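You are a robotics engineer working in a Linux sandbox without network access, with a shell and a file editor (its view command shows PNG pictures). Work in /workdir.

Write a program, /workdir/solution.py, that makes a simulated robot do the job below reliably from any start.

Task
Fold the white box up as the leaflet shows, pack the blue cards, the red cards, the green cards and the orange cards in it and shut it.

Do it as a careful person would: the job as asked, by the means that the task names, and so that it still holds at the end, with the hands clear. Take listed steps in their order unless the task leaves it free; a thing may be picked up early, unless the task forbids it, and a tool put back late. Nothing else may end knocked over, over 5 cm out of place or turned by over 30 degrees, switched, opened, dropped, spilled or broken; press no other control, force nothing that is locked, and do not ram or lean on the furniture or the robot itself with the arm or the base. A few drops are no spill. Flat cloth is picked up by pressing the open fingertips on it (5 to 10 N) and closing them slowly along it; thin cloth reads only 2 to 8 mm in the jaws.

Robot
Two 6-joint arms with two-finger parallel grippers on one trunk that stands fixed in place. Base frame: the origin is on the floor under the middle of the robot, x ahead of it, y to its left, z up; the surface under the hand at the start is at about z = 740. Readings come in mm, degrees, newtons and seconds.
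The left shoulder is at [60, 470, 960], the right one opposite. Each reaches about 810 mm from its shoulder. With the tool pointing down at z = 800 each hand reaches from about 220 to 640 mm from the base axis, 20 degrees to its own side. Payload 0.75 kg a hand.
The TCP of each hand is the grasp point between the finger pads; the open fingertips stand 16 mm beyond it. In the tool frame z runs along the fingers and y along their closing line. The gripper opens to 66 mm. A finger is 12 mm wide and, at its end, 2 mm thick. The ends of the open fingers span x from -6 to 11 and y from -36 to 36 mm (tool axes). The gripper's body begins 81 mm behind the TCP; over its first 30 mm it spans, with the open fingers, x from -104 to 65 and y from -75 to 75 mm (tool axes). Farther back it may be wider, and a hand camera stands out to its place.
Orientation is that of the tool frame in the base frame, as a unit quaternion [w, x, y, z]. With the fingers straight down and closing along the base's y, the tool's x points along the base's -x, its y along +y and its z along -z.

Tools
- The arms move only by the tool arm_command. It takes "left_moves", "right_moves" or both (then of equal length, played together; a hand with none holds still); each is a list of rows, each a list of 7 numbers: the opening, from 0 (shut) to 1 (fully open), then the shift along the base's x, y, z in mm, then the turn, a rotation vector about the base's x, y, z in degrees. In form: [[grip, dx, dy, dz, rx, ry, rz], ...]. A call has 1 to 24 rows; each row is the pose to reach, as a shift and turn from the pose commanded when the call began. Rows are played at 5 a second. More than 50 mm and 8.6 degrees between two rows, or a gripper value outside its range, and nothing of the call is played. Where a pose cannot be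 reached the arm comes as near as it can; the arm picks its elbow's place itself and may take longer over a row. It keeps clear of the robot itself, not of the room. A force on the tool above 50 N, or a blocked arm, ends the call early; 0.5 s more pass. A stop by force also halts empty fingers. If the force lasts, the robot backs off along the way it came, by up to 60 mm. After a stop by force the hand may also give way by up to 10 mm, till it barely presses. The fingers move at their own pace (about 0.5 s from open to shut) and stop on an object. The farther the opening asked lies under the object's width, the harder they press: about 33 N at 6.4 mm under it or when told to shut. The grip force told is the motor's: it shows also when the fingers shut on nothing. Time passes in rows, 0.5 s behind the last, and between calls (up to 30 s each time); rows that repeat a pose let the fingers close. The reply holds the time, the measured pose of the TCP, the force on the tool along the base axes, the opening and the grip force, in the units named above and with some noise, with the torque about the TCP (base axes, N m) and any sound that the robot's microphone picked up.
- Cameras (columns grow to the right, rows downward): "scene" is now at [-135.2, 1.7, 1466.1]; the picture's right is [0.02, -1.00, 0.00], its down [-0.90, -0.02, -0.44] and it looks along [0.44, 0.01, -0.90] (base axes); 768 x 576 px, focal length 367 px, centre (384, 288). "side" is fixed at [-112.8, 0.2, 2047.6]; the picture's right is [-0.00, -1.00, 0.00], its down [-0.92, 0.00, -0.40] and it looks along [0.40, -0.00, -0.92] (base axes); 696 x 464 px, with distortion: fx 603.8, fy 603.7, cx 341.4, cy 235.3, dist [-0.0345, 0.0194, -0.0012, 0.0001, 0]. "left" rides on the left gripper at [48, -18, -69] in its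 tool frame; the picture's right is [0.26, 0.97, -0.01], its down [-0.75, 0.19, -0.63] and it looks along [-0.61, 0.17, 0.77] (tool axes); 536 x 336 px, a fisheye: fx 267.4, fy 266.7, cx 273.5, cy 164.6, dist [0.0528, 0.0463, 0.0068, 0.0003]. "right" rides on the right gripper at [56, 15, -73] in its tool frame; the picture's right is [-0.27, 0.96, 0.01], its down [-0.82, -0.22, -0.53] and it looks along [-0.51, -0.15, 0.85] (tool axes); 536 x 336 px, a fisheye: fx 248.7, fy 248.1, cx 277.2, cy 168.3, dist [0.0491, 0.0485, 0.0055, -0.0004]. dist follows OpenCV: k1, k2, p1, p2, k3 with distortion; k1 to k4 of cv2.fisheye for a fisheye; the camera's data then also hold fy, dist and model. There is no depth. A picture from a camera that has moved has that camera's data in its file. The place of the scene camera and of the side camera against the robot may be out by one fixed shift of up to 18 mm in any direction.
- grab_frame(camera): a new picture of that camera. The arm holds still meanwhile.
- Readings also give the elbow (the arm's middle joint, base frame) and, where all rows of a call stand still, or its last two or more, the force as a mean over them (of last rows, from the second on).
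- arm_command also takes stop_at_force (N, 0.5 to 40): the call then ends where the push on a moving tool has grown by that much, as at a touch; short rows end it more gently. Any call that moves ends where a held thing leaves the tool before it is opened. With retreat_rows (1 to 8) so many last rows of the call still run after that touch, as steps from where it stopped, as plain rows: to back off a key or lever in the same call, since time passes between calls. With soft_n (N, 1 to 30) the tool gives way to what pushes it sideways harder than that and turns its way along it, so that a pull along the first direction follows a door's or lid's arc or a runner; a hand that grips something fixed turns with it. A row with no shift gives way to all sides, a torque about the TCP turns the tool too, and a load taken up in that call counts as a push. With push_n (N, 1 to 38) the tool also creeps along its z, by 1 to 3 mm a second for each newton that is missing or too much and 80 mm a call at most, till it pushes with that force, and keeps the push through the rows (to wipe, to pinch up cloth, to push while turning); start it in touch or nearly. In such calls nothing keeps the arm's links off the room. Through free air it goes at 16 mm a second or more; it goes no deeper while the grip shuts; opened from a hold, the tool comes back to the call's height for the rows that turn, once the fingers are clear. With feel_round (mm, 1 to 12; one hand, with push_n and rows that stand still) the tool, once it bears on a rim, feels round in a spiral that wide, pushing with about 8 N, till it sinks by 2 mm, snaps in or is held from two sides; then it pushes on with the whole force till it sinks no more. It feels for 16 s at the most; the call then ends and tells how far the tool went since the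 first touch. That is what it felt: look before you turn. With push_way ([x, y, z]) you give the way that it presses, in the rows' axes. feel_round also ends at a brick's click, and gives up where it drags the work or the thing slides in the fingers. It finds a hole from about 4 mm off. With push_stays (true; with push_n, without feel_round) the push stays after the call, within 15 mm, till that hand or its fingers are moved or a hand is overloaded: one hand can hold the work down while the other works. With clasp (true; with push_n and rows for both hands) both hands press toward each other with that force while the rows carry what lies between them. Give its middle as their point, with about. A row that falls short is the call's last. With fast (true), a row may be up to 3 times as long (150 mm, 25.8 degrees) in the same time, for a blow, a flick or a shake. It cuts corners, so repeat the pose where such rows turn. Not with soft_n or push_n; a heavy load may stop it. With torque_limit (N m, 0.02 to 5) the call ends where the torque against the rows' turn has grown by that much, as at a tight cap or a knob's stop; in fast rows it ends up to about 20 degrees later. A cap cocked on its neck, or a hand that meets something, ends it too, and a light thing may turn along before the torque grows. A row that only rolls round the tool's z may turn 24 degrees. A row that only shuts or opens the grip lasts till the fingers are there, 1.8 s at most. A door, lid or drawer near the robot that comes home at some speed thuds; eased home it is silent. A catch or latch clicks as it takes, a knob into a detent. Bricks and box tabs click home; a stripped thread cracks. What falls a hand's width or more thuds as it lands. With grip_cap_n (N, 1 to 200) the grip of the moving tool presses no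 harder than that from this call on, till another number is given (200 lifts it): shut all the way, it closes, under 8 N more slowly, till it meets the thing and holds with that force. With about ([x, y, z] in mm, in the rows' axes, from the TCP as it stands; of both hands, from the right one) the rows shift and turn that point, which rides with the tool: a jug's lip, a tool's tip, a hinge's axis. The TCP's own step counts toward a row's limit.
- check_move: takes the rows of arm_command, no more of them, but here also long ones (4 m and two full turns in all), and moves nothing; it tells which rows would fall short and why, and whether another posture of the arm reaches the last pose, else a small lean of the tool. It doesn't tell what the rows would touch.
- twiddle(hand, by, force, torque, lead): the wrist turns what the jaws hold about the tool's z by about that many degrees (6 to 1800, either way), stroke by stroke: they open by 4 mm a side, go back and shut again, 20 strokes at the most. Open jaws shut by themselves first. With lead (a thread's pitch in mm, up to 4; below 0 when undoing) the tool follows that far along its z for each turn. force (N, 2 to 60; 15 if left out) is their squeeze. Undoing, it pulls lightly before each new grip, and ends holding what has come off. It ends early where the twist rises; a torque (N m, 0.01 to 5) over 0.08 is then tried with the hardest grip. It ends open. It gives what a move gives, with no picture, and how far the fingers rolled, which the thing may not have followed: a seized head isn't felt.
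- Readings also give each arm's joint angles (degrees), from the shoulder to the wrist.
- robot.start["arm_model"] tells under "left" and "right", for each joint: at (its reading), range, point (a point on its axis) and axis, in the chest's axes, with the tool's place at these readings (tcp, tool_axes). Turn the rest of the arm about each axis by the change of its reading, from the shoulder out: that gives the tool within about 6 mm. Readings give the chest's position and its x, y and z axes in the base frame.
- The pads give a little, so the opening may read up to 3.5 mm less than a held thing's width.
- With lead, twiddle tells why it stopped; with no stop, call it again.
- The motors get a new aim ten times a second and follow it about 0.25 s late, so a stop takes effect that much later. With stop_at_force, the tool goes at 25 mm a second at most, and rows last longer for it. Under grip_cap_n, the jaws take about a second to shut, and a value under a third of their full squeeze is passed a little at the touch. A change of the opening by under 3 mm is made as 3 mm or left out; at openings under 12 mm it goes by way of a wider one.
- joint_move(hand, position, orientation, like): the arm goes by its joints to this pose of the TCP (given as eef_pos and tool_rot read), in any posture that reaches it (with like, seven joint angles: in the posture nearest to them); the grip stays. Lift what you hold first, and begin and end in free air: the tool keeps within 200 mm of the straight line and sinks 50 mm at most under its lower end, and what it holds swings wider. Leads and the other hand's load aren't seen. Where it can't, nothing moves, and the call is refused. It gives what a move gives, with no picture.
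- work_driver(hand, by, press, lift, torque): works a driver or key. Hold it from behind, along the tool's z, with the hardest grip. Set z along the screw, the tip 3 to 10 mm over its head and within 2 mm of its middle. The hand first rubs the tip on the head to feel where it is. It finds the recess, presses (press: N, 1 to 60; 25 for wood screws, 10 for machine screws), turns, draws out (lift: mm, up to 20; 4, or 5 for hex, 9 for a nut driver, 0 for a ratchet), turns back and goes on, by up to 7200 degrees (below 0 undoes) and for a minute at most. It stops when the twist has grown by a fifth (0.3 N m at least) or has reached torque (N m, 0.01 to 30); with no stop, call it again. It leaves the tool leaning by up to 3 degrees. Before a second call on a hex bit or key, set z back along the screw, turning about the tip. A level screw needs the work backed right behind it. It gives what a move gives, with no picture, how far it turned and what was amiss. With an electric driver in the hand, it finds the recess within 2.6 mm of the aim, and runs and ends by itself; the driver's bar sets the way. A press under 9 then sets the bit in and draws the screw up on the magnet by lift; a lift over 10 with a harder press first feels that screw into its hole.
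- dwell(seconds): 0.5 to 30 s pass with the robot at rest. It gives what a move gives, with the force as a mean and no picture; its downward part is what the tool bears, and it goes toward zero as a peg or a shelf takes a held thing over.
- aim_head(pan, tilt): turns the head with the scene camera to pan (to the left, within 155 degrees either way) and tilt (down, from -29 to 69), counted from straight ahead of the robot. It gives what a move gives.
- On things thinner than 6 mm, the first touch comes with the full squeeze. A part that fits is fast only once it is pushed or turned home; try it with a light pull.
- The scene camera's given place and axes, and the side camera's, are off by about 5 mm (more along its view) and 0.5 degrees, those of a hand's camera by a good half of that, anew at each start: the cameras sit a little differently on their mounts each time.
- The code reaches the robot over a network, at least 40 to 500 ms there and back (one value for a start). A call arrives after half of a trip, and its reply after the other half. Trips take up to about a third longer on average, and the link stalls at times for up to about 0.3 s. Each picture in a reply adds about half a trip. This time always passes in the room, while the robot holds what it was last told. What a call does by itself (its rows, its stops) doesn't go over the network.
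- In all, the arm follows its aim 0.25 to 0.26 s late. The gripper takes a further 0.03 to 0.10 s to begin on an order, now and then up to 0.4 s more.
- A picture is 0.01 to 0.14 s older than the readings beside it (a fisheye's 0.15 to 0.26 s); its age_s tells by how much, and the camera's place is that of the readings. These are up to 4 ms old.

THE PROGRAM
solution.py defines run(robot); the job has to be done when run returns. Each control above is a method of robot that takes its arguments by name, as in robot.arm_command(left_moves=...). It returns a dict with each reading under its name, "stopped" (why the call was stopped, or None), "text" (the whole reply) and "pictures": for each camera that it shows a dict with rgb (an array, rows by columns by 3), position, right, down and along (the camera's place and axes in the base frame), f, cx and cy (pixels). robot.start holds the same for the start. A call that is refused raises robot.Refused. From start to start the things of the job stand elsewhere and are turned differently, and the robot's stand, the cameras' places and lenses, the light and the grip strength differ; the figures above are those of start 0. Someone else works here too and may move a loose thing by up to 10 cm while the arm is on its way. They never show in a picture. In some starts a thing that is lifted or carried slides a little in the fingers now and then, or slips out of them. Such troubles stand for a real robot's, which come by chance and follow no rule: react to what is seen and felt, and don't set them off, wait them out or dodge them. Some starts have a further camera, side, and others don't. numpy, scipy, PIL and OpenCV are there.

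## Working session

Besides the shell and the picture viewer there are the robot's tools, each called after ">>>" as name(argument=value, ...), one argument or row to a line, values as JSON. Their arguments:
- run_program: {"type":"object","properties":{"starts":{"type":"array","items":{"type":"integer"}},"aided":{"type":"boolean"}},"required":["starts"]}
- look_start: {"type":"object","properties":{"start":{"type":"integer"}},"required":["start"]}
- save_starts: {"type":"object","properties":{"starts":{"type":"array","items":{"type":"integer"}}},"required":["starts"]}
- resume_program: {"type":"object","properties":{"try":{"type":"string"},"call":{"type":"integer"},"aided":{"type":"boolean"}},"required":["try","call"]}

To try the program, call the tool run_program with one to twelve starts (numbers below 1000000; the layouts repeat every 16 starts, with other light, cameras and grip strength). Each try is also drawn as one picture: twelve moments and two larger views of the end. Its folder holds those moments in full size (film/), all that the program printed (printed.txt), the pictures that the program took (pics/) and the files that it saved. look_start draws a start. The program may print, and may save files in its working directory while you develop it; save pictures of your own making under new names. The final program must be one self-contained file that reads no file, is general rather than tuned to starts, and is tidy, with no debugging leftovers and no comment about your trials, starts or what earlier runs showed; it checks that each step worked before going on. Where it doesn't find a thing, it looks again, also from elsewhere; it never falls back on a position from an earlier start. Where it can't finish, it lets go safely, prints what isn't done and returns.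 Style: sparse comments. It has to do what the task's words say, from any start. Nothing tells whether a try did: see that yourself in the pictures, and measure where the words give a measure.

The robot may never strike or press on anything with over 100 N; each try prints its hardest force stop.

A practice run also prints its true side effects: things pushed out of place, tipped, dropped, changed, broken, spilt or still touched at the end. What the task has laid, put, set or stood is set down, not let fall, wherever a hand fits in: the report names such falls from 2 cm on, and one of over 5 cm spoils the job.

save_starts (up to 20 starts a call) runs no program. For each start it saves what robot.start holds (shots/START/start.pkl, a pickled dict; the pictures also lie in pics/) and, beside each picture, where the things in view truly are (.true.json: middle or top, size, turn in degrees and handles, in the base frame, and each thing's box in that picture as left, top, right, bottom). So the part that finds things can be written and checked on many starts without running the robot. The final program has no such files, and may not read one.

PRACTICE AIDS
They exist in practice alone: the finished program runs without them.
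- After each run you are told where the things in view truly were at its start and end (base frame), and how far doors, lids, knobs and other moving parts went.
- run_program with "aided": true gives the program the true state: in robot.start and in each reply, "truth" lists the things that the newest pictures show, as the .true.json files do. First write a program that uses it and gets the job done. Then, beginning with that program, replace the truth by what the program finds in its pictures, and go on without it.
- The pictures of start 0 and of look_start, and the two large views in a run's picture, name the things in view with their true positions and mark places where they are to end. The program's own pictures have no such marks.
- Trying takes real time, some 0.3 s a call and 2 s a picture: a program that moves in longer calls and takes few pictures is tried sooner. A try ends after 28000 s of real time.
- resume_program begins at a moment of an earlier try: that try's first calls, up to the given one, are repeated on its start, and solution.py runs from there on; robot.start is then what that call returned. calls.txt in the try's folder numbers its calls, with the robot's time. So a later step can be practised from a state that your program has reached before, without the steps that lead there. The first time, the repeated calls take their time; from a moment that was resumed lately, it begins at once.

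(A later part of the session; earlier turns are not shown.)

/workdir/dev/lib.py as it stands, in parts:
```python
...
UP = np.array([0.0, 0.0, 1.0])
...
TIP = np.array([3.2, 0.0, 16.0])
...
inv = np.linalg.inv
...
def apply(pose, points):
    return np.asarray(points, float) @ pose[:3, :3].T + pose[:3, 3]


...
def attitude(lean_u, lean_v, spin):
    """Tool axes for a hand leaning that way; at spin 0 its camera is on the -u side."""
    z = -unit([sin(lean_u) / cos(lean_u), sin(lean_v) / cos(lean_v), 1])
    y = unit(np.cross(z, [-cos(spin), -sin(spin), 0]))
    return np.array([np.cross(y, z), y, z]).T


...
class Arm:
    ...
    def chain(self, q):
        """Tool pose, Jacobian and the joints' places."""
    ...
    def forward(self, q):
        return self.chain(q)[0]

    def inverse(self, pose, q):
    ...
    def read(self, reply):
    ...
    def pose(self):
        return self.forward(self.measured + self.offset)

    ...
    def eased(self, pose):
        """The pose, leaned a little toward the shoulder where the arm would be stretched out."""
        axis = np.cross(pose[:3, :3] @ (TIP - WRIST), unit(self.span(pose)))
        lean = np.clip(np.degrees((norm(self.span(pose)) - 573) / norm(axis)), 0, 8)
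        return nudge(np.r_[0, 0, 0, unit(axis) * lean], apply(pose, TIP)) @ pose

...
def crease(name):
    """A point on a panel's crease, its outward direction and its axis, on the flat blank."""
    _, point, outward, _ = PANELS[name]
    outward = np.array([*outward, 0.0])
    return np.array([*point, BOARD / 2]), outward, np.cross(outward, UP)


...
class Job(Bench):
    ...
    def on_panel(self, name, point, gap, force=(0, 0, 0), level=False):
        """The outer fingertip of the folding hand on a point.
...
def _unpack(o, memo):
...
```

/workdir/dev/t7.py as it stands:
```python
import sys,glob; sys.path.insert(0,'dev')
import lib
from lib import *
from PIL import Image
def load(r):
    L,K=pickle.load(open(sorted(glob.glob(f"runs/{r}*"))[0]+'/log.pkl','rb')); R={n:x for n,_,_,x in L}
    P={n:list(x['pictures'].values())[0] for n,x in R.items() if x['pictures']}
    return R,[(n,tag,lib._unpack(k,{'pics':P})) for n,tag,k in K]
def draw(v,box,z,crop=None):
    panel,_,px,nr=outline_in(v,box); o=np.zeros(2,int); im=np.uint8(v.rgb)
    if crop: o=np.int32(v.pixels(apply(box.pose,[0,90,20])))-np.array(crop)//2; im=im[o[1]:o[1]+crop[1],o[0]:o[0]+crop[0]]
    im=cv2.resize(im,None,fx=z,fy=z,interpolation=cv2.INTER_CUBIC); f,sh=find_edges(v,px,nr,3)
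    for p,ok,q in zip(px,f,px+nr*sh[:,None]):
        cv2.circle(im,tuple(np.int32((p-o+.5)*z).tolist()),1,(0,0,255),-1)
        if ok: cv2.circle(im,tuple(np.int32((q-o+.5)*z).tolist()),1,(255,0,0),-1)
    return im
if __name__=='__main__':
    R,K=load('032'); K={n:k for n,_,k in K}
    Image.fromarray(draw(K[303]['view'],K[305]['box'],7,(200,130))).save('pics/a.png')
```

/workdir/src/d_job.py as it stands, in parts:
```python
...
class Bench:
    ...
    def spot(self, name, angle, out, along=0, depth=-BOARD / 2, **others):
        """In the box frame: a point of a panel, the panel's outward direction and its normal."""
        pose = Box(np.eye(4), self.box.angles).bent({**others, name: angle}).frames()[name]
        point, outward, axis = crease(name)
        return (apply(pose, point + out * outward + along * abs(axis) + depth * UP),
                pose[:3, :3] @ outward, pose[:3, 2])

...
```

```bash
cd /workdir; R=090 W=130 ./lg 'TROUBLE|AGAIN|Trace'; awk '/CKPT locking/{f=1} f{print}' runs/090_start90/log.txt | cut -c1-170 | head -40
```

```text
## runs/090_start100 18:20
## runs/090_start101 18:20
82 TROUBLE laying the box ready the blue cards slipped out of the fingers | 
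84 AGAIN laying the box ready
365 AGAIN locking the inner wall
500 TROUBLE folding the flap the near side slipped off the fingers | 
509 AGAIN folding the flap
521 TROUBLE folding the flap the near side slipped off the fingers | 
530 AGAIN folding the flap
## runs/090_start88 18:20
420 AGAIN folding the near wing
552 TROUBLE packing the green cards the green cards were moved | 
556 AGAIN packing the green cards
## runs/090_start90 18:20
79 AGAIN folding the near side
320 AGAIN folding the near wing
334 AGAIN folding the near wing
348 AGAIN folding the near wing
362 AGAIN folding the near wing
376 AGAIN folding the near wing
376 Traceback (most recent call last):  line 1966, in run main(job, RESUME and RESUME[0])  line 2006, in main job.insist(*s, tries
## runs/090_start91 18:20
## runs/090_start92 18:20
## runs/090_start93 18:20
198 TROUBLE raising the front wall the green cards were moved | 
207 AGAIN raising the front wall
495 TROUBLE packing the orange cards a finger landed on the orange cards | 
499 AGAIN packing the orange cards
## runs/090_start94 18:20
205 TROUBLE folding the far back ear stopped in row 6 (left hand): the force on the tool passed its limit at 50 N (the readings ar
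215 AGAIN folding the far back ear
245 TROUBLE folding the far back ear stopped in row 6 (left hand): the force on the tool passed its limit at 50 N (the readings ar
255 AGAIN folding the far back ear
366 AGAIN locking the inner wall
596 TROUBLE packing the green cards the green cards were moved | 
600 AGAIN packing the green cards
687 TROUBLE shutting the lid the flap did not go in | 
696 AGAIN shutting the lid
## runs/090_start96 18:20
336 AGAIN folding the near wing
485 TROUBLE packing the green cards the green cards are not between the fingers | 
489 AGAIN packing the green cards
520 TROUBLE packing the orange cards the orange cards slipped out of the fingers | 
524 AGAIN packing the orange cards
## runs/090_start97 18:20
287 AGAIN locking the inner wall
## runs/090_start98 18:20
334 AGAIN folding the near wing
348 AGAIN folding the near wing
362 AGAIN folding the near wing
376 AGAIN folding the near wing
## runs/090_start99 18:20
441 TROUBLE packing the red cards the red cards are not between the fingers | 
445 AGAIN packing the red cards
303 == CKPT locking t=611 | 
310 overhang (-110 210 10) d(1 -1 -4) F(-14 -2 -6) g64.3 | Lwing=12
311 pried (-107 212 25) d(-1 1 -1) F(-6 -2 -7) g62.7 | Lwing=31
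312 folded (-50 203 7) d(11 -8 1) F(-4 -10 11) g23.7 | Lwing=66
320 look [90, 88, 86] err 0.6 -0.6 y0.2 inner-39 nbe+10| 
320 AGAIN folding the near wing
326 folded (-51 203 7) d(10 -8 1) F(-5 -11 13) g24.0 | 
334 look [90, 89, 85] err 0.7 -0.6 y0.2 inner-39 nbe+10| 
334 AGAIN folding the near wing
340 folded (-52 204 7) d(10 -7 0) F(-4 -9 11) g24.3 | 
348 look [90, 88, 86] err 0.5 -0.5 y0.1 inner-39 nbe+10| 
348 AGAIN folding the near wing
354 folded (-52 204 7) d(9 -7 1) F(-4 -10 12) g24.3 | 
362 look [90, 89, 85] err 0.5 -0.5 y0.1 inner-39 nbe+10| 
362 AGAIN folding the near wing
368 folded (-50 204 7) d(11 -7 1) F(-4 -10 14) g24.3 | 
376 look [90, 89, 87] err 0.6 -0.5 y0.2 inner-39 nbe+10| 
376 AGAIN folding the near wing
376 Traceback (most recent call last):  line 1966, in run main(job, RESUME and RESUME[0])  line 2006, in main job.insist(*s, tries=TRIES)  line 1408, in insist raise Unfi
```

```bash
cd /workdir && for r in runs/084_start* runs/086_start* runs/090_start*; do echo -n "$(basename $r) "; awk '/CKPT locking/{f=1} f{print} /CKPT nearwing/{exit}' $r/log.txt | grep -E "folded" | cut -d' ' -f3-16 | sed 's/| .*\(wing=[0-9]*\).*/\1/' | head -2 | tr '\n' ' '; echo; done; cat tr
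```

```text
084_start54 (-70 217 11) d(-9 6 5) F(-8 -8 13) g24.3 wing=172 
084_start64 (-60 213 10) d(1 2 4) F(-4 -6 9) g23.4 wing=172 
084_start65 (-59 215 11) d(2 4 5) F(-4 -6 8) g24.1 | (413 -118 746 
084_start67 (-65 213 11) d(-3 2 4) F(-7 -10 12) g24.6 wing=172 
084_start68 (-61 212 10) d(0 1 4) F(-6 -9 11) g24.0 wing=172 
084_start69 (-63 213 11) d(-2 2 4) F(-6 -10 11) g24.3 | (417 -122 732 
084_start70 (-84 220 7) d(-23 9 1) F(-11 -10 11) g25.0 | (404 -126 745 (-61 210 13) d(1 -1 7) F(-9 -18 17) g24.3 wing=172 
084_start72 (-62 212 10) d(0 1 4) F(-6 -9 10) g23.8 wing=172 
084_start74 (-62 212 11) d(-1 1 5) F(-6 -10 13) g24.4 wing=172 
084_start75 (-61 213 11) d(0 2 5) F(-5 -5 8) g23.5 | (418 -125 751 
084_start77 (-58 213 10) d(3 2 4) F(-2 -4 8) g24.2 | (418 -127 737 
084_start79 (-60 213 12) d(1 2 5) F(-6 -10 10) g24.6 wing=172 
086_start208 (-52 206 10) d(9 -5 4) F(-5 -11 14) g23.8 | (406 -137 742 
086_start76 (-55 207 12) d(6 -4 6) F(-7 -16 20) g24.2 wing=172 
086_start78 (-56 208 11) d(5 -3 5) F(-9 -15 18) g24.8 wing=172 
086_start80 (-56 209 10) d(5 -2 4) F(-3 -6 14) g23.6 wing=172 
086_start82 (-55 208 11) d(6 -3 5) F(-3 -8 17) g24.5 wing=172 
086_start84 (-54 206 10) d(7 -5 4) F(-9 -16 19) g24.4 wing=172 
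086_start87 (-55 208 11) d(6 -3 5) F(-3 -7 14) g24.4 | (425 -131 747 
086_start89 (-54 208 11) d(7 -3 5) F(-6 -14 17) g24.4 wing=172 
090_start100 (-53 206 10) d(8 -5 3) F(-6 -14 17) g24.2 wing=172 
090_start101 (-54 209 11) d(7 -2 5) F(-5 -12 16) g23.5 | (424 -125 732 
090_start88 (-50 203 7) d(11 -8 0) F(-5 -12 12) g23.9 wing=49 (-55 208 11) d(6 -3 5) F(-8 -15 17) g23.9 wing=172 
090_start90 (-50 203 7) d(11 -8 1) F(-4 -10 11) g23.7 wing=66 (-51 203 7) d(10 -8 1) F(-5 -11 13) g24.0 |  
090_start91 (-54 208 11) d(7 -3 5) F(-6 -12 15) g23.8 | (416 -120 751 
090_start92 (-54 207 11) d(7 -4 5) F(-6 -14 20) g24.3 | (413 -127 742 
090_start93 (-55 206 10) d(6 -5 3) F(-6 -12 15) g23.9 wing=172 
090_start94 (-54 208 11) d(7 -3 5) F(-4 -9 14) g24.2 | (422 -121 748 
090_start96 (-50 202 5) d(11 -9 -1) F(-4 -13 14) g24.4 wing=50 (-56 207 10) d(5 -4 4) F(-8 -16 19) g24.1 wing=172 
090_start97 (-56 210 11) d(5 -1 5) F(-4 -9 15) g23.6 | (415 -117 746 
090_start98 (-51 202 7) d(10 -9 0) F(-5 -14 13) g23.8 wing=62 (-49 203 7) d(12 -8 0) F(-5 -13 15) g24.4 |  
090_start99 (-53 209 12) d(8 -2 6) F(-3 -8 16) g23.6 | (410 -129 732 
#!/usr/bin/env python3
# ./tr RUN_start ckpt a b : both tips in that checkpoint's box frame for calls a..b
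import sys; sys.path.insert(0,'/workdir/dev')
from t7 import *
d=sorted(glob.glob(f'runs/{sys.argv[1]}'))[0]
L,K=pickle.load(open(d+'/log.pkl','rb'))
n,st=pickle.load(open(d+f'/ck_{sys.argv[2]}.pkl','rb')); job=lib._unpack(st,{'spy':None})
Bi=inv(job.box.pose)
for n,name,kw,r in L:
    if int(sys.argv[3])<=n<=int(sys.argv[4]) and name!='grab_frame':
        s=''
        for a in (job.front_arm,job.lid_arm):
            a.read(r); s+=' %s%s g%.0f F%s'%(a.hand[0].upper() if a.hand+'_moves' in kw else a.hand[0],lib._I(apply(Bi@a.pose,TIP)),a.gap,lib._I(Bi[:3,:3]@r[a.hand+'_ft_force']))
        lib._S['truth'].update({x['name']:x for x in r.get('truth',[])})
        print(n,s,lib.TRUTH())
```

```bash
cd /workdir && cat > dev/t66.py <<'E'
import sys; sys.path.insert(0,'/workdir/dev')
from t7 import *
n,st=pickle.load(open('runs/090_start90/ck_locking.pkl','rb')); self=lib._unpack(st,{'spy':None})
for name in self.FLAPS:
    width, most, _, place, stance, *held = self.FLAPS[name]
    arm=[self.front_arm, self.lid_arm][::1 if stance[1] < 0 else -1][0]
    def arc(angle, force):
        point, along, across = self.spot(name, angle, width - 13 * (angle >= 80), place)
        push = across * min(1, angle / 100 + 0.2) - along * (angle < 50)
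        return self.on_panel(name, point - 10 * UP * (angle < 80), np.interp(angle, (50, 135), (64, 24)), force * push)
    h,out,ax=crease(name); Bi=inv(self.box.pose); finger=np.sign(attitude(*stance)[:,1]@out)
    for F in (0,5,8):
        s=''
        for a in np.linspace(18,most,9):
            aim=arc(a,F if a>50 else min(F,5)); q=arm.inverse(arm.eased(aim.pose),arm.home); pose,J,_=arm.chain(q)
            load=np.r_[aim.force,np.cross(pose[:3,:3]@TIP,aim.force)]
            p=apply(Bi@arm.forward(q+arm.SOFTNESS*(load@J)),TIP+[0,finger*aim.gap/2,0])-h
            s+=' %3d:(%3d r%2d)'%(a,np.degrees(np.arctan2(p[2],p@out))%360,np.hypot(p[2],p@out))
        print('%-9s'%name,F,s)
E
python3 dev/t66.py; grep -A12 "CKPT locking" runs/084_start70/log.txt | cut -c1-150
```

```text
near side 0   18:(  7 r47)  33:( 23 r45)  48:( 40 r44)  63:( 57 r42)  79:( 74 r41)  94:( 91 r38) 109:(106 r38) 124:(120 r38) 140:(135 r37)
near side 5   18:( 21 r23)  33:( 50 r24)  48:( 76 r27)  63:( 84 r42)  79:(106 r46)  94:(122 r46) 109:(133 r47) 124:(144 r46) 140:(156 r43)
near side 8   18:( 21 r23)  33:( 50 r24)  48:( 76 r27)  63:( 98 r46)  79:(119 r54)  94:(134 r55) 109:(143 r55) 124:(153 r53) 140:(165 r49)
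far side  0   18:(  7 r47)  33:( 23 r45)  48:( 39 r43)  63:( 57 r42)  79:( 74 r41)  94:( 91 r38) 109:(106 r38) 124:(120 r38) 140:(135 r37)
far side  5   18:(  2 r36)  33:( 21 r32)  48:( 44 r29)  63:( 64 r39)  79:( 87 r37)  94:(108 r35) 109:(124 r37) 124:(139 r39) 140:(152 r40)
far side  8   18:(  2 r36)  33:( 21 r32)  48:( 44 r29)  63:( 69 r38)  79:( 95 r36)  94:(119 r36) 109:(135 r39) 124:(149 r41) 140:(161 r44)
near wing 0   18:(  5 r40)  38:( 27 r37)  59:( 50 r35)  79:( 74 r34) 100:( 96 r31) 120:(115 r31) 141:(134 r30) 161:(154 r29) 182:(174 r29)
near wing 5   18:( 20 r22)  38:( 54 r23)  59:( 74 r34)  79:(103 r39) 100:(123 r38) 120:(137 r37) 141:(152 r34) 161:(172 r29) 182:(197 r25)
near wing 8   18:( 20 r22)  38:( 54 r23)  59:( 88 r37)  79:(116 r45) 100:(133 r45) 120:(146 r43) 141:(161 r37) 161:(182 r30) 182:(212 r26)
far wing  0   18:(  5 r40)  38:( 26 r38)  58:( 49 r35)  78:( 72 r34)  98:( 94 r31) 118:(113 r31) 138:(131 r30) 158:(150 r30) 178:(170 r29)
far wing  5   18:(359 r25)  38:( 31 r20)  58:( 60 r32)  78:( 93 r31)  98:(121 r31) 118:(140 r33) 138:(155 r35) 158:(170 r35) 178:(185 r33)
far wing  8   18:(359 r25)  38:( 31 r20)  58:( 68 r30)  78:(107 r31)  98:(136 r34) 118:(152 r38) 138:(166 r40) 158:(178 r39) 178:(192 r36)
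flap      0   18:(  1 r39)  31:( 15 r37)  45:( 30 r34)  58:( 46 r33)  72:( 63 r31)  85:( 82 r28)  99:( 95 r28) 112:(109 r28) 126:(122 r28)
flap      5   18:(  8 r29)  31:( 26 r28)  45:( 44 r27)  58:( 61 r31)  72:( 81 r32)  85:(101 r31)  99:(111 r32) 112:(122 r31) 126:(133 r31)
flap      8   18:(  8 r29)  31:( 26 r28)  45:( 44 r27)  58:( 71 r32)  72:( 91 r34)  85:(110 r35)  99:(119 r35) 112:(128 r34) 126:(138 r33)
293 == CKPT locking t=607 | 
300 overhang (-106 211 13) d(6 0 -1) F(-13 -1 -7) g64.6 | Lwing=12
301 pried (-103 210 25) d(3 -1 -1) F(-4 1 -8) g63.0 | (406 -131 745 -1 0) Lwing=26
302 folded (-84 220 7) d(-23 9 1) F(-11 -10 11) g25.0 | (404 -126 745 -2 0) Lwing=77
310 look [87, 90, 83] err -0.3 -1.9 y0.6 top-8 inner-33 nfe+7 nbe+7| (407 -127 745 -1 0) Lwing=46
310 AGAIN folding the near wing
316 folded (-61 210 13) d(1 -1 7) F(-9 -18 17) g24.3 | Lwing=172
324 look [88, 90, 83] err -0.3 -2.2 y1.2 top-8 inner-33 nfe+7 nbe+7| (406 -125 745 -2 0) Lwing=92
324 == CKPT nearwing t=680 | 
330 handle (-109 31 35) d(0 1 0) F(-4 -4 4) g1.9 | (404 -125 746 -2 0) 
332 tipped (-47 32 156) d(-2 2 -1) F(-8 -4 -2) g1.9 | (428 -126 813 -2 35) lid=3 Rwing=34
339 levered far wing err -0.4 -1.6 y0.9 top-8 inner-33 nfe+7 nbe+7| (405 -126 745 -2 0) lid=0 Rwing=7
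352 look [90, 90, 80] err 0.3 -1.4 y1.1 top-8 inner-32 nfe+7 nbe+7| (414 -130 745 -1 0) top=91
```

```bash
cd /workdir && sed -i 's/- along \* (angle < 50)/- along * np.interp(angle,(50,51,110,165),(1,K,K,0))/; s/for F in (0,5,8):/for F,K in ((5,0),(7,0.25),(7,0.4),(8,0.3),(8,0.45)):/; s/print(.%-9s.%name,F,s)/print("%-9s"%name,F,K,s)/; s/for name in self.FLAPS:/for name in ("near side","near wing"):/' dev/t66.py && python3 dev/t66.py; for r in runs/0[6-9]*_start*; do grep -h -E "AGAIN folding the (near|far) (side|wing)|AGAIN folding the flap" $r/log.txt 2>/dev/null | cut -d' ' -f5- | sort | uniq -c | tr -s ' \n' ' ' | sed "s|^.|$(basename $r) |;s|$|; |"; done; echo; sed -n '/CKPT laying/,/CKPT nearside/p' runs/090_start90/log.txt | cut -c1-140
```

```text
near side 5 0   18:( 21 r23)  33:( 50 r24)  48:( 76 r27)  63:( 84 r42)  79:(106 r46)  94:(122 r46) 109:(133 r47) 124:(144 r46) 140:(156 r43)
near side 7 0.25   18:( 21 r23)  33:( 50 r24)  48:( 76 r27)  63:( 98 r41)  79:(118 r47)  94:(133 r48) 109:(142 r47) 124:(152 r46) 140:(163 r43)
near side 7 0.4   18:( 21 r23)  33:( 50 r24)  48:( 76 r27)  63:(101 r39)  79:(120 r45)  94:(134 r45) 109:(143 r43) 124:(152 r43) 140:(163 r41)
near side 8 0.3   18:( 21 r23)  33:( 50 r24)  48:( 76 r27)  63:(105 r41)  79:(124 r49)  94:(137 r50) 109:(146 r48) 124:(155 r46) 140:(166 r44)
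near side 8 0.45   18:( 21 r23)  33:( 50 r24)  48:( 76 r27)  63:(109 r40)  79:(126 r47)  94:(139 r47) 109:(148 r44) 124:(156 r43) 140:(167 r42)
near wing 5 0   18:( 20 r22)  38:( 54 r23)  59:( 74 r34)  79:(103 r39) 100:(123 r38) 120:(137 r37) 141:(152 r34) 161:(172 r29) 182:(197 r25)
near wing 7 0.25   18:( 20 r22)  38:( 54 r23)  59:( 87 r33)  79:(114 r40) 100:(131 r38) 120:(144 r36) 141:(159 r33) 161:(179 r29) 182:(207 r25)
near wing 7 0.4   18:( 20 r22)  38:( 54 r23)  59:( 89 r32)  79:(115 r38) 100:(132 r36) 120:(144 r33) 141:(159 r31) 161:(179 r29) 182:(207 r25)
near wing 8 0.3   18:( 20 r22)  38:( 54 r23)  59:( 93 r33)  79:(119 r41) 100:(135 r39) 120:(147 r36) 141:(162 r33) 161:(182 r30) 182:(212 r26)
near wing 8 0.45   18:( 20 r22)  38:( 54 r23)  59:( 96 r32)  79:(120 r39) 100:(136 r36) 120:(148 r33) 141:(163 r31) 161:(183 r29) 182:(212 r26)
060_start12 3 near side ; 060_start14 1 flap ; 060_start7 1 flap ; 064_start32 1 near side 1 near wing ; 065_start32 1 near side ; 067_start12 1 near side 2 near wing ; 067_start19 4 near wing ; 067_start23 4 near wing ; 067_start24 4 near side 5 near wing ; 067_start25 1 near wing ; 067_start32 5 near wing ; 071_start51 5 near wing ; 071_start54 5 far side ; 081_start12 1 far wing 1 flap ; 081_start14 5 far side ; 081_start2 2 far side 1 far wing ; 081_start20 5 far wing ; 081_start4 1 far side ; 081_start54 1 far side ; 082_start1 3 near wing ; 082_start54 3 near side ; 084_start70 1 near wing ; 084_start79 1 near wing ; 086_start78 1 far wing ; 090_start101 2 flap ; 090_start88 1 near wing ; 090_start90 1 near side 5 near wing ; 090_start96 1 near wing ; 090_start98 4 near wing ; 
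62 == CKPT laying t=107 | 
69 overhang (-123 -37 14) d(0 1 -3) F(-13 1 -7) g64.0 | Lside=12
70 pried (-119 -39 28) d(-3 -1 -2) F(-5 -1 -8) g62.4 | Lside=30
71 folded (-49 -23 22) d(19 15 -8) F(-4 8 2) g23.7 | Lside=58
79 look [91, 97, 98] err 0.0 -0.3 y0.2 | Lside=49
79 AGAIN folding the near side
85 folded (-48 -23 21) d(20 15 -9) F(-6 9 3) g23.7 | Lside=62
93 look [87, 97, 85] err 0.1 -0.3 y0.2 ns+10| Lside=50
93 == CKPT nearside t=174 | 
```

```bash
cd /workdir && for r in runs/084_start* runs/086_start* runs/090_start*; do echo -n "$(basename $r | sed s/_start/:/) "; sed -n '/CKPT laying/,/CKPT nearside/p' $r/log.txt | grep -E "folded" | sed 's/.*d(\([-0-9 ]*\)).*[LR]side=\([0-9]*\).*/\2 d(\1)/' | cut -c1-20| tr '\n' ' '; echo -n '; '; done; echo; sed -n '/CKPT locking/,/CKPT nearwing/p' runs/084_start79/log.txt | cut -c1-150; ./tr 084_start70 locking 294 304; ls runs/084_start70/film | head -20
```

```text
084:54 135 d(-1 0 3) ; 084:64 135 d(2 -1 7) ; 084:65 135 d(1 -2 6) ; 084:67 136 d(1 2 1) ; 084:68 135 d(-2 -1 3) ; 084:69 133 d(-2 -1 3) ; 084:70 135 d(1 0 3) ; 084:72 135 d(-4 -1 2) ; 084:74 135 d(0 -1 5) ; 084:75 138 d(-1 -2 2) ; 084:77 136 d(0 -1 6) ; 084:79 133 d(-2 -2 2) ; 086:208 139 d(6 2 5) ; 086:76 140 d(6 5 4) ; 086:78 140 d(6 4 5) ; 086:80 139 d(7 4 6) ; 086:82 140 d(7 3 4) ; 086:84 140 d(8 3 6) ; 086:87 141 d(6 1 4) ; 086:89 140 d(6 1 5) ; 090:100 140 d(7 5 4) ; 090:101 138 d(7 1 7) ; 090:88 141 d(6 3 6) ; 090:90 58 d(19 15 -8) 62 d(20 15 -9) ; 090:91 142 d(6 4 5) ; 090:92 141 d(8 4 5) ; 090:93 140 d(9 3 6) ; 090:94 140 d(9 3 4) ; 090:96 142 d(8 4 4) ; 090:97 141 d(7 1 5) ; 090:98 138 d(7 3 6) ; 090:99 139 d(8 3 5) ; 
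307 == CKPT locking t=624 | 
310   !!  ["right hand out of reach, approached as far as the arm can: row 10 (row 10: the arm would meet the robot's body; short by 3.0 mm and 0.0 de
312 TROUBLE folding the near wing right hand out of reach, approached as far as the arm can: row 10 (row 10: the arm would meet the robot's body; shor
320 look [87, 56, 64] err -0.9 1.5 y-1.3 inner-37 nbe+14| 
320 AGAIN folding the near wing
326 handle (143 218 6) d(-2 -1 8) F(13 -2 2) g58.9 | 
328 tipped (85 220 138) d(-11 1 -13) F(11 -2 1) g58.6 | (386 -122 811 3 39) Lwing=39 Rwing=4
335 levered near wing err -2.0 0.8 y-1.2 inner-37 fw-8 nbe+14| (411 -120 745 3 0) Lwing=9 Rwing=8
341 folded (-60 213 12) d(1 2 5) F(-6 -10 10) g24.6 | Lwing=172
349 look [86, 53, 52] err -1.8 0.5 y-1.1 inner-37 fw-8 nbe+14| Lwing=91
349 == CKPT nearwing t=717 | 
294  r(1 -204 162) g66 F(7 4 -1) L(65 226 78) g0 F(0 -1 2) | (405 -132 745 0 0) front=89 inner=89 Rbe=91 Rfe=90 top=90
296  r(1 -204 162) g66 F(6 3 0) L(65 226 7) g0 F(2 -1 32) | Lbe=85
297  R(-121 213 14) g66 F(1 1 3) l(65 226 7) g0 F(1 -1 32) | Lfe=90 Lside=91 Rside=89
298  R(-109 207 4) g63 F(-8 -5 3) l(65 226 7) g0 F(1 -2 30) | 
299  R(-106 211 3) g65 F(-20 -12 4) L(67 227 7) g0 F(11 -3 29) | Lwing=-2
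300  R(-106 211 13) g65 F(-13 -1 -7) l(68 227 7) g0 F(12 -1 30) | Lwing=12
301  R(-103 210 25) g63 F(-4 1 -8) L(68 227 7) g0 F(2 0 29) | Lwing=26
302  R(-84 220 7) g25 F(-11 -10 11) L(73 231 7) g0 F(4 -1 27) | (404 -126 745 -2 0) Lwing=77
303  R(-88 211 37) g51 F(3 9 -4) l(73 230 7) g0 F(4 -1 30) | (408 -127 745 -1 0) Lwing=62
304  R(0 -207 161) g66 F(1 1 -3) l(73 230 7) g0 F(4 -1 29) | Lwing=46
00_0s.png
01_81s.png
02_196s.png
03_430s.png
04_565s.png
05_715s.png
06_803s.png
07_844s.png
08_900s.png
09_1007s.png
10_1058s.png
11_1112s.png
```

```bash
cd /workdir && for s in 101 94 97; do echo == $s; sed -n '/CKPT raising/,/CKPT locking/p' runs/090_start$s/log.txt | cut -c1-130 | grep -v -E "located|eased|side \(-1" | head -24; done
```

```text
== 101
293 == CKPT raising t=572 | 
302 side (121 -75 31) d(7 -5 9) F(11 -2 3) g63.6 | front=39 Rside=82
303 corner (77 -83 40) d(4 6 8) F(-3 -11 5) g64.3 | (409 -127 732 3 0) front=91 Lfe=96 Lside=88 Rfe=96 Rside=88 top=80
304 swung (76 -79 40) d(5 4 7) F(-3 -6 5) g64.1 | 
305 backed (71 -44 60) d(1 5 6) F(1 -4 0) g41.2 | 
306 rolled (73 -48 35) d(3 6 6) F(-4 -3 12) g29.5 | inner=26 Lfe=93 Lside=91 Rfe=94 Rside=92 top=99
307 low0 (29 -52 6) d(3 1 0) F(11 8 0) g40.7 | (408 -129 732 3 0) inner=55 Lfe=91 Rfe=92
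308 sq0 (27 -59 5) d(1 -2 -1) F(-2 -5 2) g27.2 | (407 -132 732 1 0) inner=58 Rfe=90
309 low (27 -55 3) d(1 0 0) F(-3 -4 10) g39.1 | inner=53 Lfe=90
310 sq (27 -56 3) d(1 -1 1) F(-7 -8 13) g35.6 | Lfe=92 Rfe=92 top=97
311 rock (27 -53 6) d(1 -3 0) F(6 4 0) g33.9 | front=88 inner=55 Lfe=90 Rfe=90 Rside=90 top=93
312 low0 (24 -48 6) d(-2 5 0) F(7 7 3) g41.6 | (407 -133 735 1 2) inner=46
313 sq0 (23 -49 6) d(-3 2 -1) F(-4 -4 2) g39.1 | 
314 low (24 -49 3) d(-2 2 1) F(-7 -4 13) g46.8 | (407 -134 732 0 0) inner=36 top=84
315 sq (24 -48 3) d(-2 1 2) F(-3 -2 16) g46.5 | inner=40 Rfe=91 Rside=88 top=80
316 rock (25 -43 12) d(-1 -4 5) F(-1 -1 9) g46.8 | front=84 Lfe=92 Rfe=89 top=72
317 low0 (25 -45 19) d(-1 6 12) F(-1 3 20) g46.5 | front=75 inner=43 top=69
318 sq0 (25 -46 16) d(-1 2 9) F(-10 -6 21) g45.6 | inner=48 top=67
319 low (25 -53 3) d(-1 -1 0) F(-8 -8 13) g43.5 | front=85 inner=67 top=59
320 sq (25 -53 3) d(-1 -1 2) F(-9 -9 14) g42.8 | inner=73 Rside=86 top=53
321 rock (26 -43 11) d(0 -2 5) F(1 1 8) g44.8 | (408 -132 732 1 0) inner=60
322 low0 (26 -43 18) d(0 8 12) F(0 4 19) g46.6 | front=79 inner=59
323 sq0 (26 -44 18) d(0 4 11) F(-9 -5 22) g45.9 | 
324 low (26 -54 3) d(0 -1 0) F(-8 -7 13) g42.6 | front=84 inner=77 Rside=87
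== 94
339 == CKPT raising t=835 | 
348 side (121 -74 30) d(7 -3 9) F(10 -1 4) g63.2 | (416 -133 748 0 0) front=38 Rside=85
349 corner (78 -85 39) d(5 4 7) F(-1 -11 5) g63.2 | (419 -128 748 3 0) front=79 Rside=92
350 swung (74 -77 39) d(3 7 6) F(-4 -6 5) g65.9 | (415 -132 748 2 0) front=88 Rfe=120 Rside=70 top=71
351 backed (71 -43 61) d(1 6 7) F(-1 -5 0) g41.3 | (413 -132 748 2 0) front=91 Rfe=129 Rside=68 top=73
352 rolled (72 -39 50) d(2 14 21) F(-11 -8 24) g33.1 | (414 -130 748 3 0) Lfe=108 Rfe=161 Rside=92 top=90
366 look [84, 71, 87] err 3.3 1.2 y-0.3 nfe+10 nbe+11| (409 -92 748 3 0) front=52 Lfe=86 Lside=73 Rfe=93 Rside=61 top=85
366 AGAIN locking the inner wall
368 packs r(-1 -2 1 -2) s1.5 o(1 3 2 2) s1.7 g(-2 3 1 -2) s2.0 b(4 -1 0 -2) s2.1
383 look [87, 77, 86] err 0.4 0.9 y-0.0 nbe+11| (417 -124 748 0 0) Lfe=93
392 side (111 -64 25) d(-3 6 3) F(11 2 1) g63.2 | front=62 Rside=91 top=84
393 corner (75 -86 34) d(2 3 2) F(-5 -12 1) g64.0 | (417 -127 750 1 1) front=91 Lfe=94 Rside=89 top=82
394 swung (73 -81 34) d(2 2 1) F(-6 -9 1) g65.9 | (412 -128 750 1 1) 
395 backed (72 -47 55) d(2 2 1) F(2 -4 -5) g41.3 | (410 -128 749 2 0) 
396   !! stopped in row 8 (right hand): the held thing left the tool; the commanded pose is now the []
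399 rolled (71 -52 30) d(1 3 1) F(-5 -5 9) g28.5 | (411 -126 748 0 0) inner=37 Lfe=92 top=99
400 low0 (31 -54 5) d(5 0 -1) F(10 6 1) g39.4 | (405 -133 748 -4 0) inner=48
401 sq0 (31 -70 3) d(5 -10 -3) F(-3 -5 2) g21.1 | front=89 inner=83 Lfe=90 Rfe=90 top=83
402 low (31 -64 2) d(5 -3 -1) F(-2 -4 9) g33.1 | (406 -131 748 -3 0) inner=70 top=91
403 sq (34 -76 5) d(8 -8 1) F(-2 -8 11) g12.9 | (407 -128 748 -2 0) front=90 inner=107 top=73
404 rock (33 -78 7) d(7 -4 1) F(10 4 -4) g8.2 | inner=114 top=66
406   !!  ['heard: click, click']
409 push 10 14 (28 -80 23) d(2 -2 2) F(-2 -1 18) g9.0 | inner=95 top=86
424 look [90, 86, 81] err 0.9 0.6 y-0.8 inner-37 nfe+6 nbe+11| (407 -130 748 -1 0) inner=93
== 97
260 == CKPT raising t=563 | 
269 side (120 -75 30) d(6 -5 9) F(11 -1 3) g63.6 | front=39 Rside=82
270 corner (76 -85 39) d(3 4 8) F(-5 -13 5) g64.3 | front=91 Lfe=98 Lside=88 Rfe=105 Rside=86 top=77
271 swung (77 -81 40) d(6 2 7) F(-3 -8 5) g64.1 | 
272 backed (73 -47 60) d(3 2 6) F(1 -7 0) g41.0 | Lfe=94 top=75
273 rolled (73 -47 44) d(3 6 15) F(-10 -8 20) g32.8 | inner=19 Rside=92 top=86
287 look [88, 73, 83] err 1.4 0.1 y-0.7 ffe+8 nbe+9| (416 -97 746 3 0) front=52 inner=8 Lfe=86 Lside=74 Rfe=85 Rside=68 top=84
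287 AGAIN locking the inner wall
303 look [88, 70, 82] err 0.1 1.2 y-1.0 ffe+8 nbe+9| (419 -116 746 2 0) Lfe=91
312 side (112 -63 26) d(-2 8 5) F(11 2 -1) g63.2 | front=58 Rfe=89 Rside=92 top=81
313 corner (73 -85 34) d(-1 4 2) F(-5 -13 2) g63.6 | (416 -116 746 2 0) front=91 Lfe=92 Lside=88 Rfe=92 top=74
314 swung (75 -81 36) d(4 3 4) F(-3 -7 3) g66.0 | Rside=88
315 backed (71 -46 59) d(1 3 5) F(1 -5 -1) g41.3 | 
316   !! stopped in row 8 (right hand): the held thing left the tool; the commanded pose is now the []
319 rolled (72 -52 34) d(2 4 5) F(1 -2 12) g28.4 | inner=30 Lfe=90 Lside=90 Rfe=90 Rside=90 top=99
320 low0 (30 -53 5) d(4 2 0) F(12 7 0) g38.8 | inner=58
321 sq0 (28 -57 5) d(2 0 -1) F(-3 -4 5) g26.7 | (416 -118 746 1 0) 
322 low (28 -56 3) d(2 -1 0) F(-5 -4 10) g38.2 | 
323 sq (27 -59 3) d(1 -2 0) F(-10 -10 11) g30.9 | inner=62 Lfe=92 top=96
324 rock (28 -76 8) d(2 -10 2) F(1 -3 6) g8.2 | inner=114 Lfe=90 Rside=88 top=66
326   !!  ['heard: click, click']
329 push 10 14 (28 -80 24) d(2 -1 3) F(1 0 20) g9.0 | inner=97 top=84
344 look [82, 87, 67] err 0.6 0.5 y-0.7 inner-38 nbe+9| inner=94
344 == CKPT locking t=750 | 
```

```bash
cd /workdir && sed -n '/CKPT nearbackear/,/CKPT farbackear/p' runs/090_start94/log.txt | cut -c1-170; ./tr 090_start94 farfrontear 192 208 | cut -c1-170; echo; sed -n '/CKPT farwing/,/CKPT flap/p' runs/090_start101/log.txt | cut -c1-170
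```

```text
174 == CKPT nearbackear t=423 | 
183 pinch (113 -56 37) d(10 -10 4) F(9 0 -1) g9.0 | (409 -84 748 -3 0) Rfe=172 Rside=70
192 look [94, 89, 92] err 0.4 -0.2 y-0.7 | Rfe=93 Rside=60
192 == CKPT farfrontear t=470 | 
201 pinch (114 52 42) d(12 7 9) F(-3 6 6) g9.8 | Rbe=157
203   !! stopped in row 6 (left hand): the force on the tool passed its limit at 50 N (the readings []
205 TROUBLE folding the far back ear stopped in row 6 (left hand): the force on the tool passed its limit at 50 N (the readings are from after the stop); the commanded po
215 look [87, 79, 87] err -0.9 0.5 y-0.7 ffe+16| 
215 AGAIN folding the far back ear
217 packs r(-2 -1 1 -2) s1.5 o(1 3 2 2) s1.7 g(-2 1 1 -2) s1.9 b(4 -1 0 -2) s2.1
232 look [89, 78, 84] err -0.3 -0.3 y-0.0 ffe+16| (414 -73 748 0 0) Lside=73
241 pinch (112 49 42) d(9 4 9) F(3 1 4) g9.8 | Rbe=158 Rside=64
243   !! stopped in row 6 (left hand): the force on the tool passed its limit at 50 N (the readings []
245 TROUBLE folding the far back ear stopped in row 6 (left hand): the force on the tool passed its limit at 50 N (the readings are from after the stop); the commanded po
255 look [87, 82, 82] err -0.1 0.5 y-0.7 ffe+16| (392 -55 748 7 0) 
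255 AGAIN folding the far back ear
257 packs r(-2 -1 1 -2) s1.5 o(-1 1 2 2) s1.7 g(-2 1 1 -2) s1.9 b(4 -1 0 -2) s2.1
272 look [87, 83, 82] err 0.0 -0.2 y-0.2 ffe+16| (414 -72 748 0 0) 
281 pinch (112 50 42) d(10 4 9) F(5 0 2) g10.5 | Rbe=157 Rside=63
290 look [91, 83, 81] err -0.3 -0.4 y-0.1 ffe+16| (408 -66 748 1 0) Rbe=87 Rside=47
290 == CKPT farbackear t=715 | 
192  R(0 -207 163) g64 F(7 4 0) L(1 359 163) g64 F(6 -4 0) | (409 -84 748 -2 0) Lfe=92 Lside=70 Rfe=93
193  R(45 -64 114) g64 F(-5 -5 0) l(1 359 163) g64 F(7 -3 0) | Lbe=93 Rside=60
194  R(60 -25 79) g61 F(2 1 3) l(1 359 163) g64 F(7 -3 -1) | 
196  R(59 -25 4) g61 F(1 1 26) l(1 359 163) g64 F(6 -4 -1) | 
197  r(59 -25 4) g61 F(3 1 29) L(144 114 31) g5 F(-9 5 3) | 
198  r(59 -25 4) g61 F(2 3 30) L(108 108 42) g20 F(11 -4 -2) | Rbe=39 Rside=80
199  r(59 -25 4) g61 F(2 1 29) L(114 86 43) g60 F(-10 8 1) | Rbe=84 Rside=62
200  r(59 -25 4) g61 F(3 1 28) L(112 61 43) g41 F(-10 9 2) | Rbe=124 Rside=57
201  r(59 -26 4) g61 F(2 1 30) L(119 53 43) g10 F(-3 6 6) | Rbe=157 Rside=61
202  r(53 -18 4) g61 F(2 6 25) L(88 65 38) g61 F(7 -15 -7) | (403 -77 748 -1 0) Rbe=115 Rfe=90 Rside=58
203  r(43 -7 5) g61 F(-3 -2 2) L(79 83 43) g61 F(-7 5 1) | (392 -68 748 5 0) Rbe=64 Rfe=78 Rside=45
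204  r(43 -8 5) g61 F(-3 -3 2) l(78 82 42) g61 F(8 -6 -4) | Rbe=68
205  r(43 -7 5) g60 F(-1 0 2) l(78 84 42) g61 F(9 -8 -4) | Rside=47
206  R(42 -7 5) g66 F(-2 -1 3) L(79 84 42) g66 F(10 -7 -3) | 
207  R(42 -7 132) g66 F(0 0 -4) L(78 82 131) g66 F(0 -1 -4) | 
208  R(8 -164 155) g66 F(6 4 -1) l(78 82 131) g66 F(0 -1 -4) | 

489 == CKPT farwing t=979 | 
495 handle (-111 20 34) d(-2 0 0) F(-5 -4 5) g2.1 | (419 -125 732 0 0) 
496   !! stopped in row 20 (right hand): the held thing left the tool; the commanded pose is now th []
500 tipped (-107 94 189) d(1 -1 1) F(-4 -9 -2) g0.0 | 
500 TROUBLE folding the flap the near side slipped off the fingers | 
509 look [85, 82, 62] err -1.1 0.2 y-0.3 inner-36 nbe+11| 
509 AGAIN folding the flap
515 handle (-110 20 34) d(-1 0 0) F(-4 -5 1) g2.1 | (416 -126 732 0 0) 
516   !! stopped in row 11 (right hand): the held thing left the tool; the commanded pose is now th []
521 tipped (-107 94 189) d(1 -1 0) F(-4 -9 -1) g0.0 | 
521 TROUBLE folding the flap the near side slipped off the fingers | 
530 look [83, 82, 62] err -0.0 -0.5 y-0.5 inner-36 nbe+11| 
530 AGAIN folding the flap
536 handle (-110 20 35) d(-1 0 1) F(-6 -6 6) g2.1 | (414 -128 732 -1 0) 
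538 tipped (-110 90 188) d(-1 -5 -1) F(-7 -13 -2) g2.0 | (414 -72 898 -1 28) lid=-3 flap=40
545 levered flap err -1.7 0.5 y-0.7 inner-36 nbe+11| (415 -127 732 0 0) lid=-1 flap=8
551 folded (5 251 33) d(5 -3 5) F(-3 6 6) g28.4 | flap=123
559 look [82, 85, 62] err -0.6 -0.4 y0.1 inner-36 nbe+11| flap=61
559 == CKPT flap t=1133 | 
```

```bash
cd /workdir && for r in runs/084_start* runs/086_start* runs/090_start*; do echo -n "$(basename $r | sed s/_start/:/) "; sed -n '/CKPT nearside/,/CKPT farside/p' $r/log.txt | grep -E "folded|look" | tail -2 | grep -o '[LR]side=[0-9]*' | tr '\n' ' '; sed -n '/CKPT farfrontear/,/CKPT farbackear/p' $r/log.txt | grep -E "pinch|look" | head -2 | sed 's/^[0-9]* pinch//; s/^[0-9]* look.*|//; s/| ([-0-9 ]*)//' | tr '\n' ' '; echo; done; ls runs/090_start94/film runs/090_start94/pics | head -30 | tr '\n' ' '; grep -E "^(19[7-9]|20[0-4])\b" runs/090_start94/calls.txt | cut -c1-60
```

```text
084:54 Rside=135 Rside=70  (112 54 42) d(10 8 8) F(4 0 6) g9.2 | Rbe=172 Rside=77  Rbe=92 Rside=67 
084:64 Rside=134 Rside=69  (114 53 43) d(11 8 9) F(5 1 5) g9.1 | Rbe=172 Rside=70  Rbe=93 Rside=67 
084:65 Rside=132 Rside=67  (119 57 44) d(16 11 11) F(8 1 5) g7.9 | Rbe=172 Rside=68  Rbe=92 Rside=65 
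084:67 Rside=134 Rside=68  (114 53 44) d(11 8 10) F(-1 4 6) g8.2  Rbe=172 Rside=73  Rbe=92 Rside=66 
084:68 Lside=133 Lside=67  (114 54 42) d(12 8 9) F(6 0 3) g9.8 | Lbe=172 Lside=71  Lbe=91 Lside=64 
084:69 Rside=135 Rside=71  (114 54 43) d(11 9 9) F(5 0 6) g9.0 | Rbe=172 Rside=76  Rbe=93 Rside=69 
084:70 Rside=134 Rside=67  (118 54 44) d(15 9 10) F(5 1 5) g8.6 | Rbe=172 Rside=69  Rbe=92 Rside=66 
084:72 Rside=134 Rside=67  (113 54 42) d(11 8 9) F(-1 4 6) g9.4 | Rbe=172 Rside=71  Rbe=92 Rside=64 
084:74 Rside=135 Rside=68  (114 55 43) d(11 9 10) F(-8 9 4) g9.0 | Rbe=172 Rside=71  Rbe=93 Rside=66 
084:75 Rside=135 Rside=68  (116 55 42) d(13 9 9) F(4 2 4) g9.0 | Rbe=172  Rbe=92 
084:77 Rside=134 Rside=68  (118 55 44) d(15 9 11) F(3 3 6) g8.5 | Rbe=172  Rbe=91 
084:79 Rside=134 Rside=68  (113 53 41) d(11 7 7) F(6 0 4) g10.2 | Rbe=172 Rside=74  Rbe=91 Rside=65 
086:208 Rside=132 Rside=67  (118 56 43) d(15 11 9) F(6 0 4) g8.5 | Rbe=172  Rbe=92 
086:76 Rside=134 Rside=69  (115 55 43) d(12 9 9) F(1 3 3) g9.1 | Rbe=172 Rside=71  Rbe=92 Rside=66 
086:78 Rside=134 Rside=69  (117 53 44) d(14 7 10) F(7 -2 4) g9.2 | Rbe=172  Rbe=92 
086:80 Rside=134 Rside=68  (115 54 43) d(13 8 10) F(9 -1 2) g9.2 | Rbe=172 Rside=70  Rbe=92 Rside=65 
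086:82 Rside=134 Rside=68  (116 55 44) d(13 9 10) F(8 0 4) g8.8 | Rbe=172 Rside=72  Rbe=92 Rside=66 
086:84 Lside=135 Lside=68  (115 54 42) d(13 9 9) F(-2 7 5) g9.6 | Lbe=172 Lside=71  Lbe=92 Lside=66 
086:87 Rside=133 Rside=66  (118 56 44) d(15 10 10) F(-7 9 6) g8.4 | Rbe=172  Rbe=91 
086:89 Rside=134 Rside=69  (117 54 44) d(14 8 10) F(8 -2 4) g8.1 | Rbe=172  Rbe=91 
090:100 Lside=134 Lside=68  (114 54 43) d(12 8 9) F(6 -1 3) g9.6 | Lbe=172 Lside=73  Lbe=92 Lside=66 
090:101 Rside=134 Rside=70  (117 55 43) d(15 9 10) F(5 2 5) g9.5 | Rbe=172 Rfe=90 Rside=70  Rbe=91 Rside=67 
090:88 Rside=135 Rside=71  (113 53 42) d(10 7 9) F(8 -2 3) g10.1 | Rbe=172 Rside=70  Rbe=92 Rside=67 
090:90 Rside=134 Rside=68  (114 54 42) d(11 8 9) F(5 1 4) g9.6 | Rbe=172 Rside=72  Rbe=92 Rside=65 
090:91 Rside=135 Rside=70  (117 56 43) d(14 10 10) F(1 3 4) g9.0 | Rbe=172  Rbe=92 
090:92 Rside=133 Rside=69  (114 54 43) d(11 8 10) F(-10 11 8) g8.9 | Rbe=172 Rside=73  Rbe=93 Rside=66 
090:93 Rside=133 Rside=67  (115 54 44) d(13 9 11) F(-2 6 4) g9.7 | Rbe=172 Rside=67  Rbe=92 Rside=64 
090:94 Rside=120 Rside=61  (114 52 42) d(12 7 9) F(-3 6 6) g9.8 | Rbe=157   
090:96 Rside=135 Rside=70  (115 54 43) d(12 8 9) F(8 -1 5) g9.2 | Rbe=172 Rside=70  (415 -84 742 0 0) Rbe=92 Rside=67 
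090:97 Rside=134 Rside=67  (119 58 44) d(16 12 10) F(5 3 6) g8.2 | Rbe=172  Rbe=92 
090:98 Rside=135 Rside=68  (116 54 43) d(13 8 10) F(6 -1 4) g9.0 | Rbe=172 Rside=71  Rbe=93 Rside=66 
090:99 Rside=134 Rside=67  (119 55 45) d(15 9 11) F(8 -2 4) g7.6 | Rbe=172 Rside=67  Rbe=92 Rside=65 
runs/090_start94/film: 00_0s.png 01_385s.png 02_642s.png 03_928s.png 04_1163s.png 05_1262s.png 06_1369s.png 07_1456s.png 08_1556s.png 09_1646s.png 10_1672s.png 11_1715s.png  runs/090_start94/pics: 000_left.json 000_left.png 000_right.json 000_right.png 000_scene.json 000_scene.png 000_side.json 000_side.png 004_scene.json 004_scene.png 006_right.json 006_right.png 009_right.json 009_right.png 012_right.json 197 488.7 s arm_command
198 491.1 s arm_command
199 493.0 s arm_command
200 494.9 s arm_command
201 497.7 s arm_command
202 501.2 s arm_command
203 503.2 s arm_command
204 504.5 s joint_move
```

```bash
cd /workdir && sed -n '/CKPT nearside/,/CKPT farside/p' runs/090_start94/log.txt | cut -c1-150;  for r in runs/090_start*; do sed -n '/CKPT nearside/,/CKPT farside/p' $r/log.txt | grep -E "folded" | cut -c1-100; done; python3 - <<'E'
import glob,re
for name,a,b,key in (('farside','nearside','farside','side'),('farwing','nearwing','farwing','wing'),('flap','farwing','flap','flap')):
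    out=[]
    for f in sorted(glob.glob('/workdir/runs/08[2-6]_start*/log.txt')+glob.glob('/workdir/runs/090_start*/log.txt')):
        t=open(f).read(); 
        if 'CKPT '+a not in t: continue
        t=t.split('CKPT '+a)[1].split('CKPT '+b)[0]
        out+=re.findall(r'folded.*?'+key+r'=(\d+)',t)
    print(name,' '.join(out))
E
```

```text
109 == CKPT nearside t=251 | 
115 handle (-109 34 37) d(0 -1 2) F(-4 5 2) g2.0 | Lside=90
117 tipped (-63 28 161) d(-19 -7 0) F(-14 13 1) g2.0 | (438 -80 811 0 35) back=3 Lside=69 Rside=34
124 levered far side err -0.0 0.1 y-0.5 | (420 -80 748 -1 0) back=-0 Lside=73 Rside=7
130 folded (71 -54 35) d(3 -2 6) F(8 1 4) g24.2 | (413 -84 748 -2 0) Rside=120
138 look [89, 97, 97] err 0.4 0.3 y-0.4 | Rside=61
138 == CKPT farside t=328 | 
114 folded (68 -53 32) d(0 -1 3) F(10 2 2) g23.9 | Lfe=-0 Lside=134
164 folded (68 -52 34) d(0 0 4) F(5 1 1) g24.2 | Rfe=-0 Rside=134
152 folded (67 -51 33) d(-1 1 4) F(7 1 2) g24.1 | Rside=135
114 folded (68 -52 33) d(0 0 4) F(9 3 2) g24.3 | front=-0 Rfe=-0 Rside=134
118 folded (69 -51 33) d(1 1 4) F(6 2 2) g23.8 | Rside=135
136 folded (68 -52 33) d(0 0 3) F(8 2 2) g24.0 | (415 -76 742 -1 0) Rfe=-0 Rside=133
114 folded (66 -53 32) d(-1 -1 2) F(9 3 2) g23.9 | (423 -76 737 0 0) front=0 Rfe=-0 Rside=133
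130 folded (71 -54 35) d(3 -2 6) F(8 1 4) g24.2 | (413 -84 748 -2 0) Rside=120
137 folded (68 -52 32) d(0 0 3) F(9 3 1) g23.7 | Rside=135
131 folded (69 -53 34) d(1 -1 5) F(7 1 4) g23.6 | Rfe=0 Rside=134
98 folded (68 -53 34) d(1 -1 4) F(7 2 3) g24.1 | Rfe=-1 Rside=135
126 folded (68 -52 35) d(0 0 5) F(7 1 3) g23.9 | Rside=134
farside 125 134 135 121 130 134 68 135 134 132 134 133 135 134 134 135 135 134 134 132 134 134 134 134 135 133 134 134 134 135 134 135 133 133 120 135 134 135 134
farwing 172 172 172 172 172 172 172 172 172 172 172 172 172 172 172 172 172 172 172 172 172 172 172 172 172 172 172 172 172 172 172 172 172 172 172 172 172
flap 120 120 114 122 125 122 118 123 124 122 119 125 125 119 119 125 124 120 121 120 124 121 125 120 120 125 120 123 120 123 123 121 113 122 129 121 122
```

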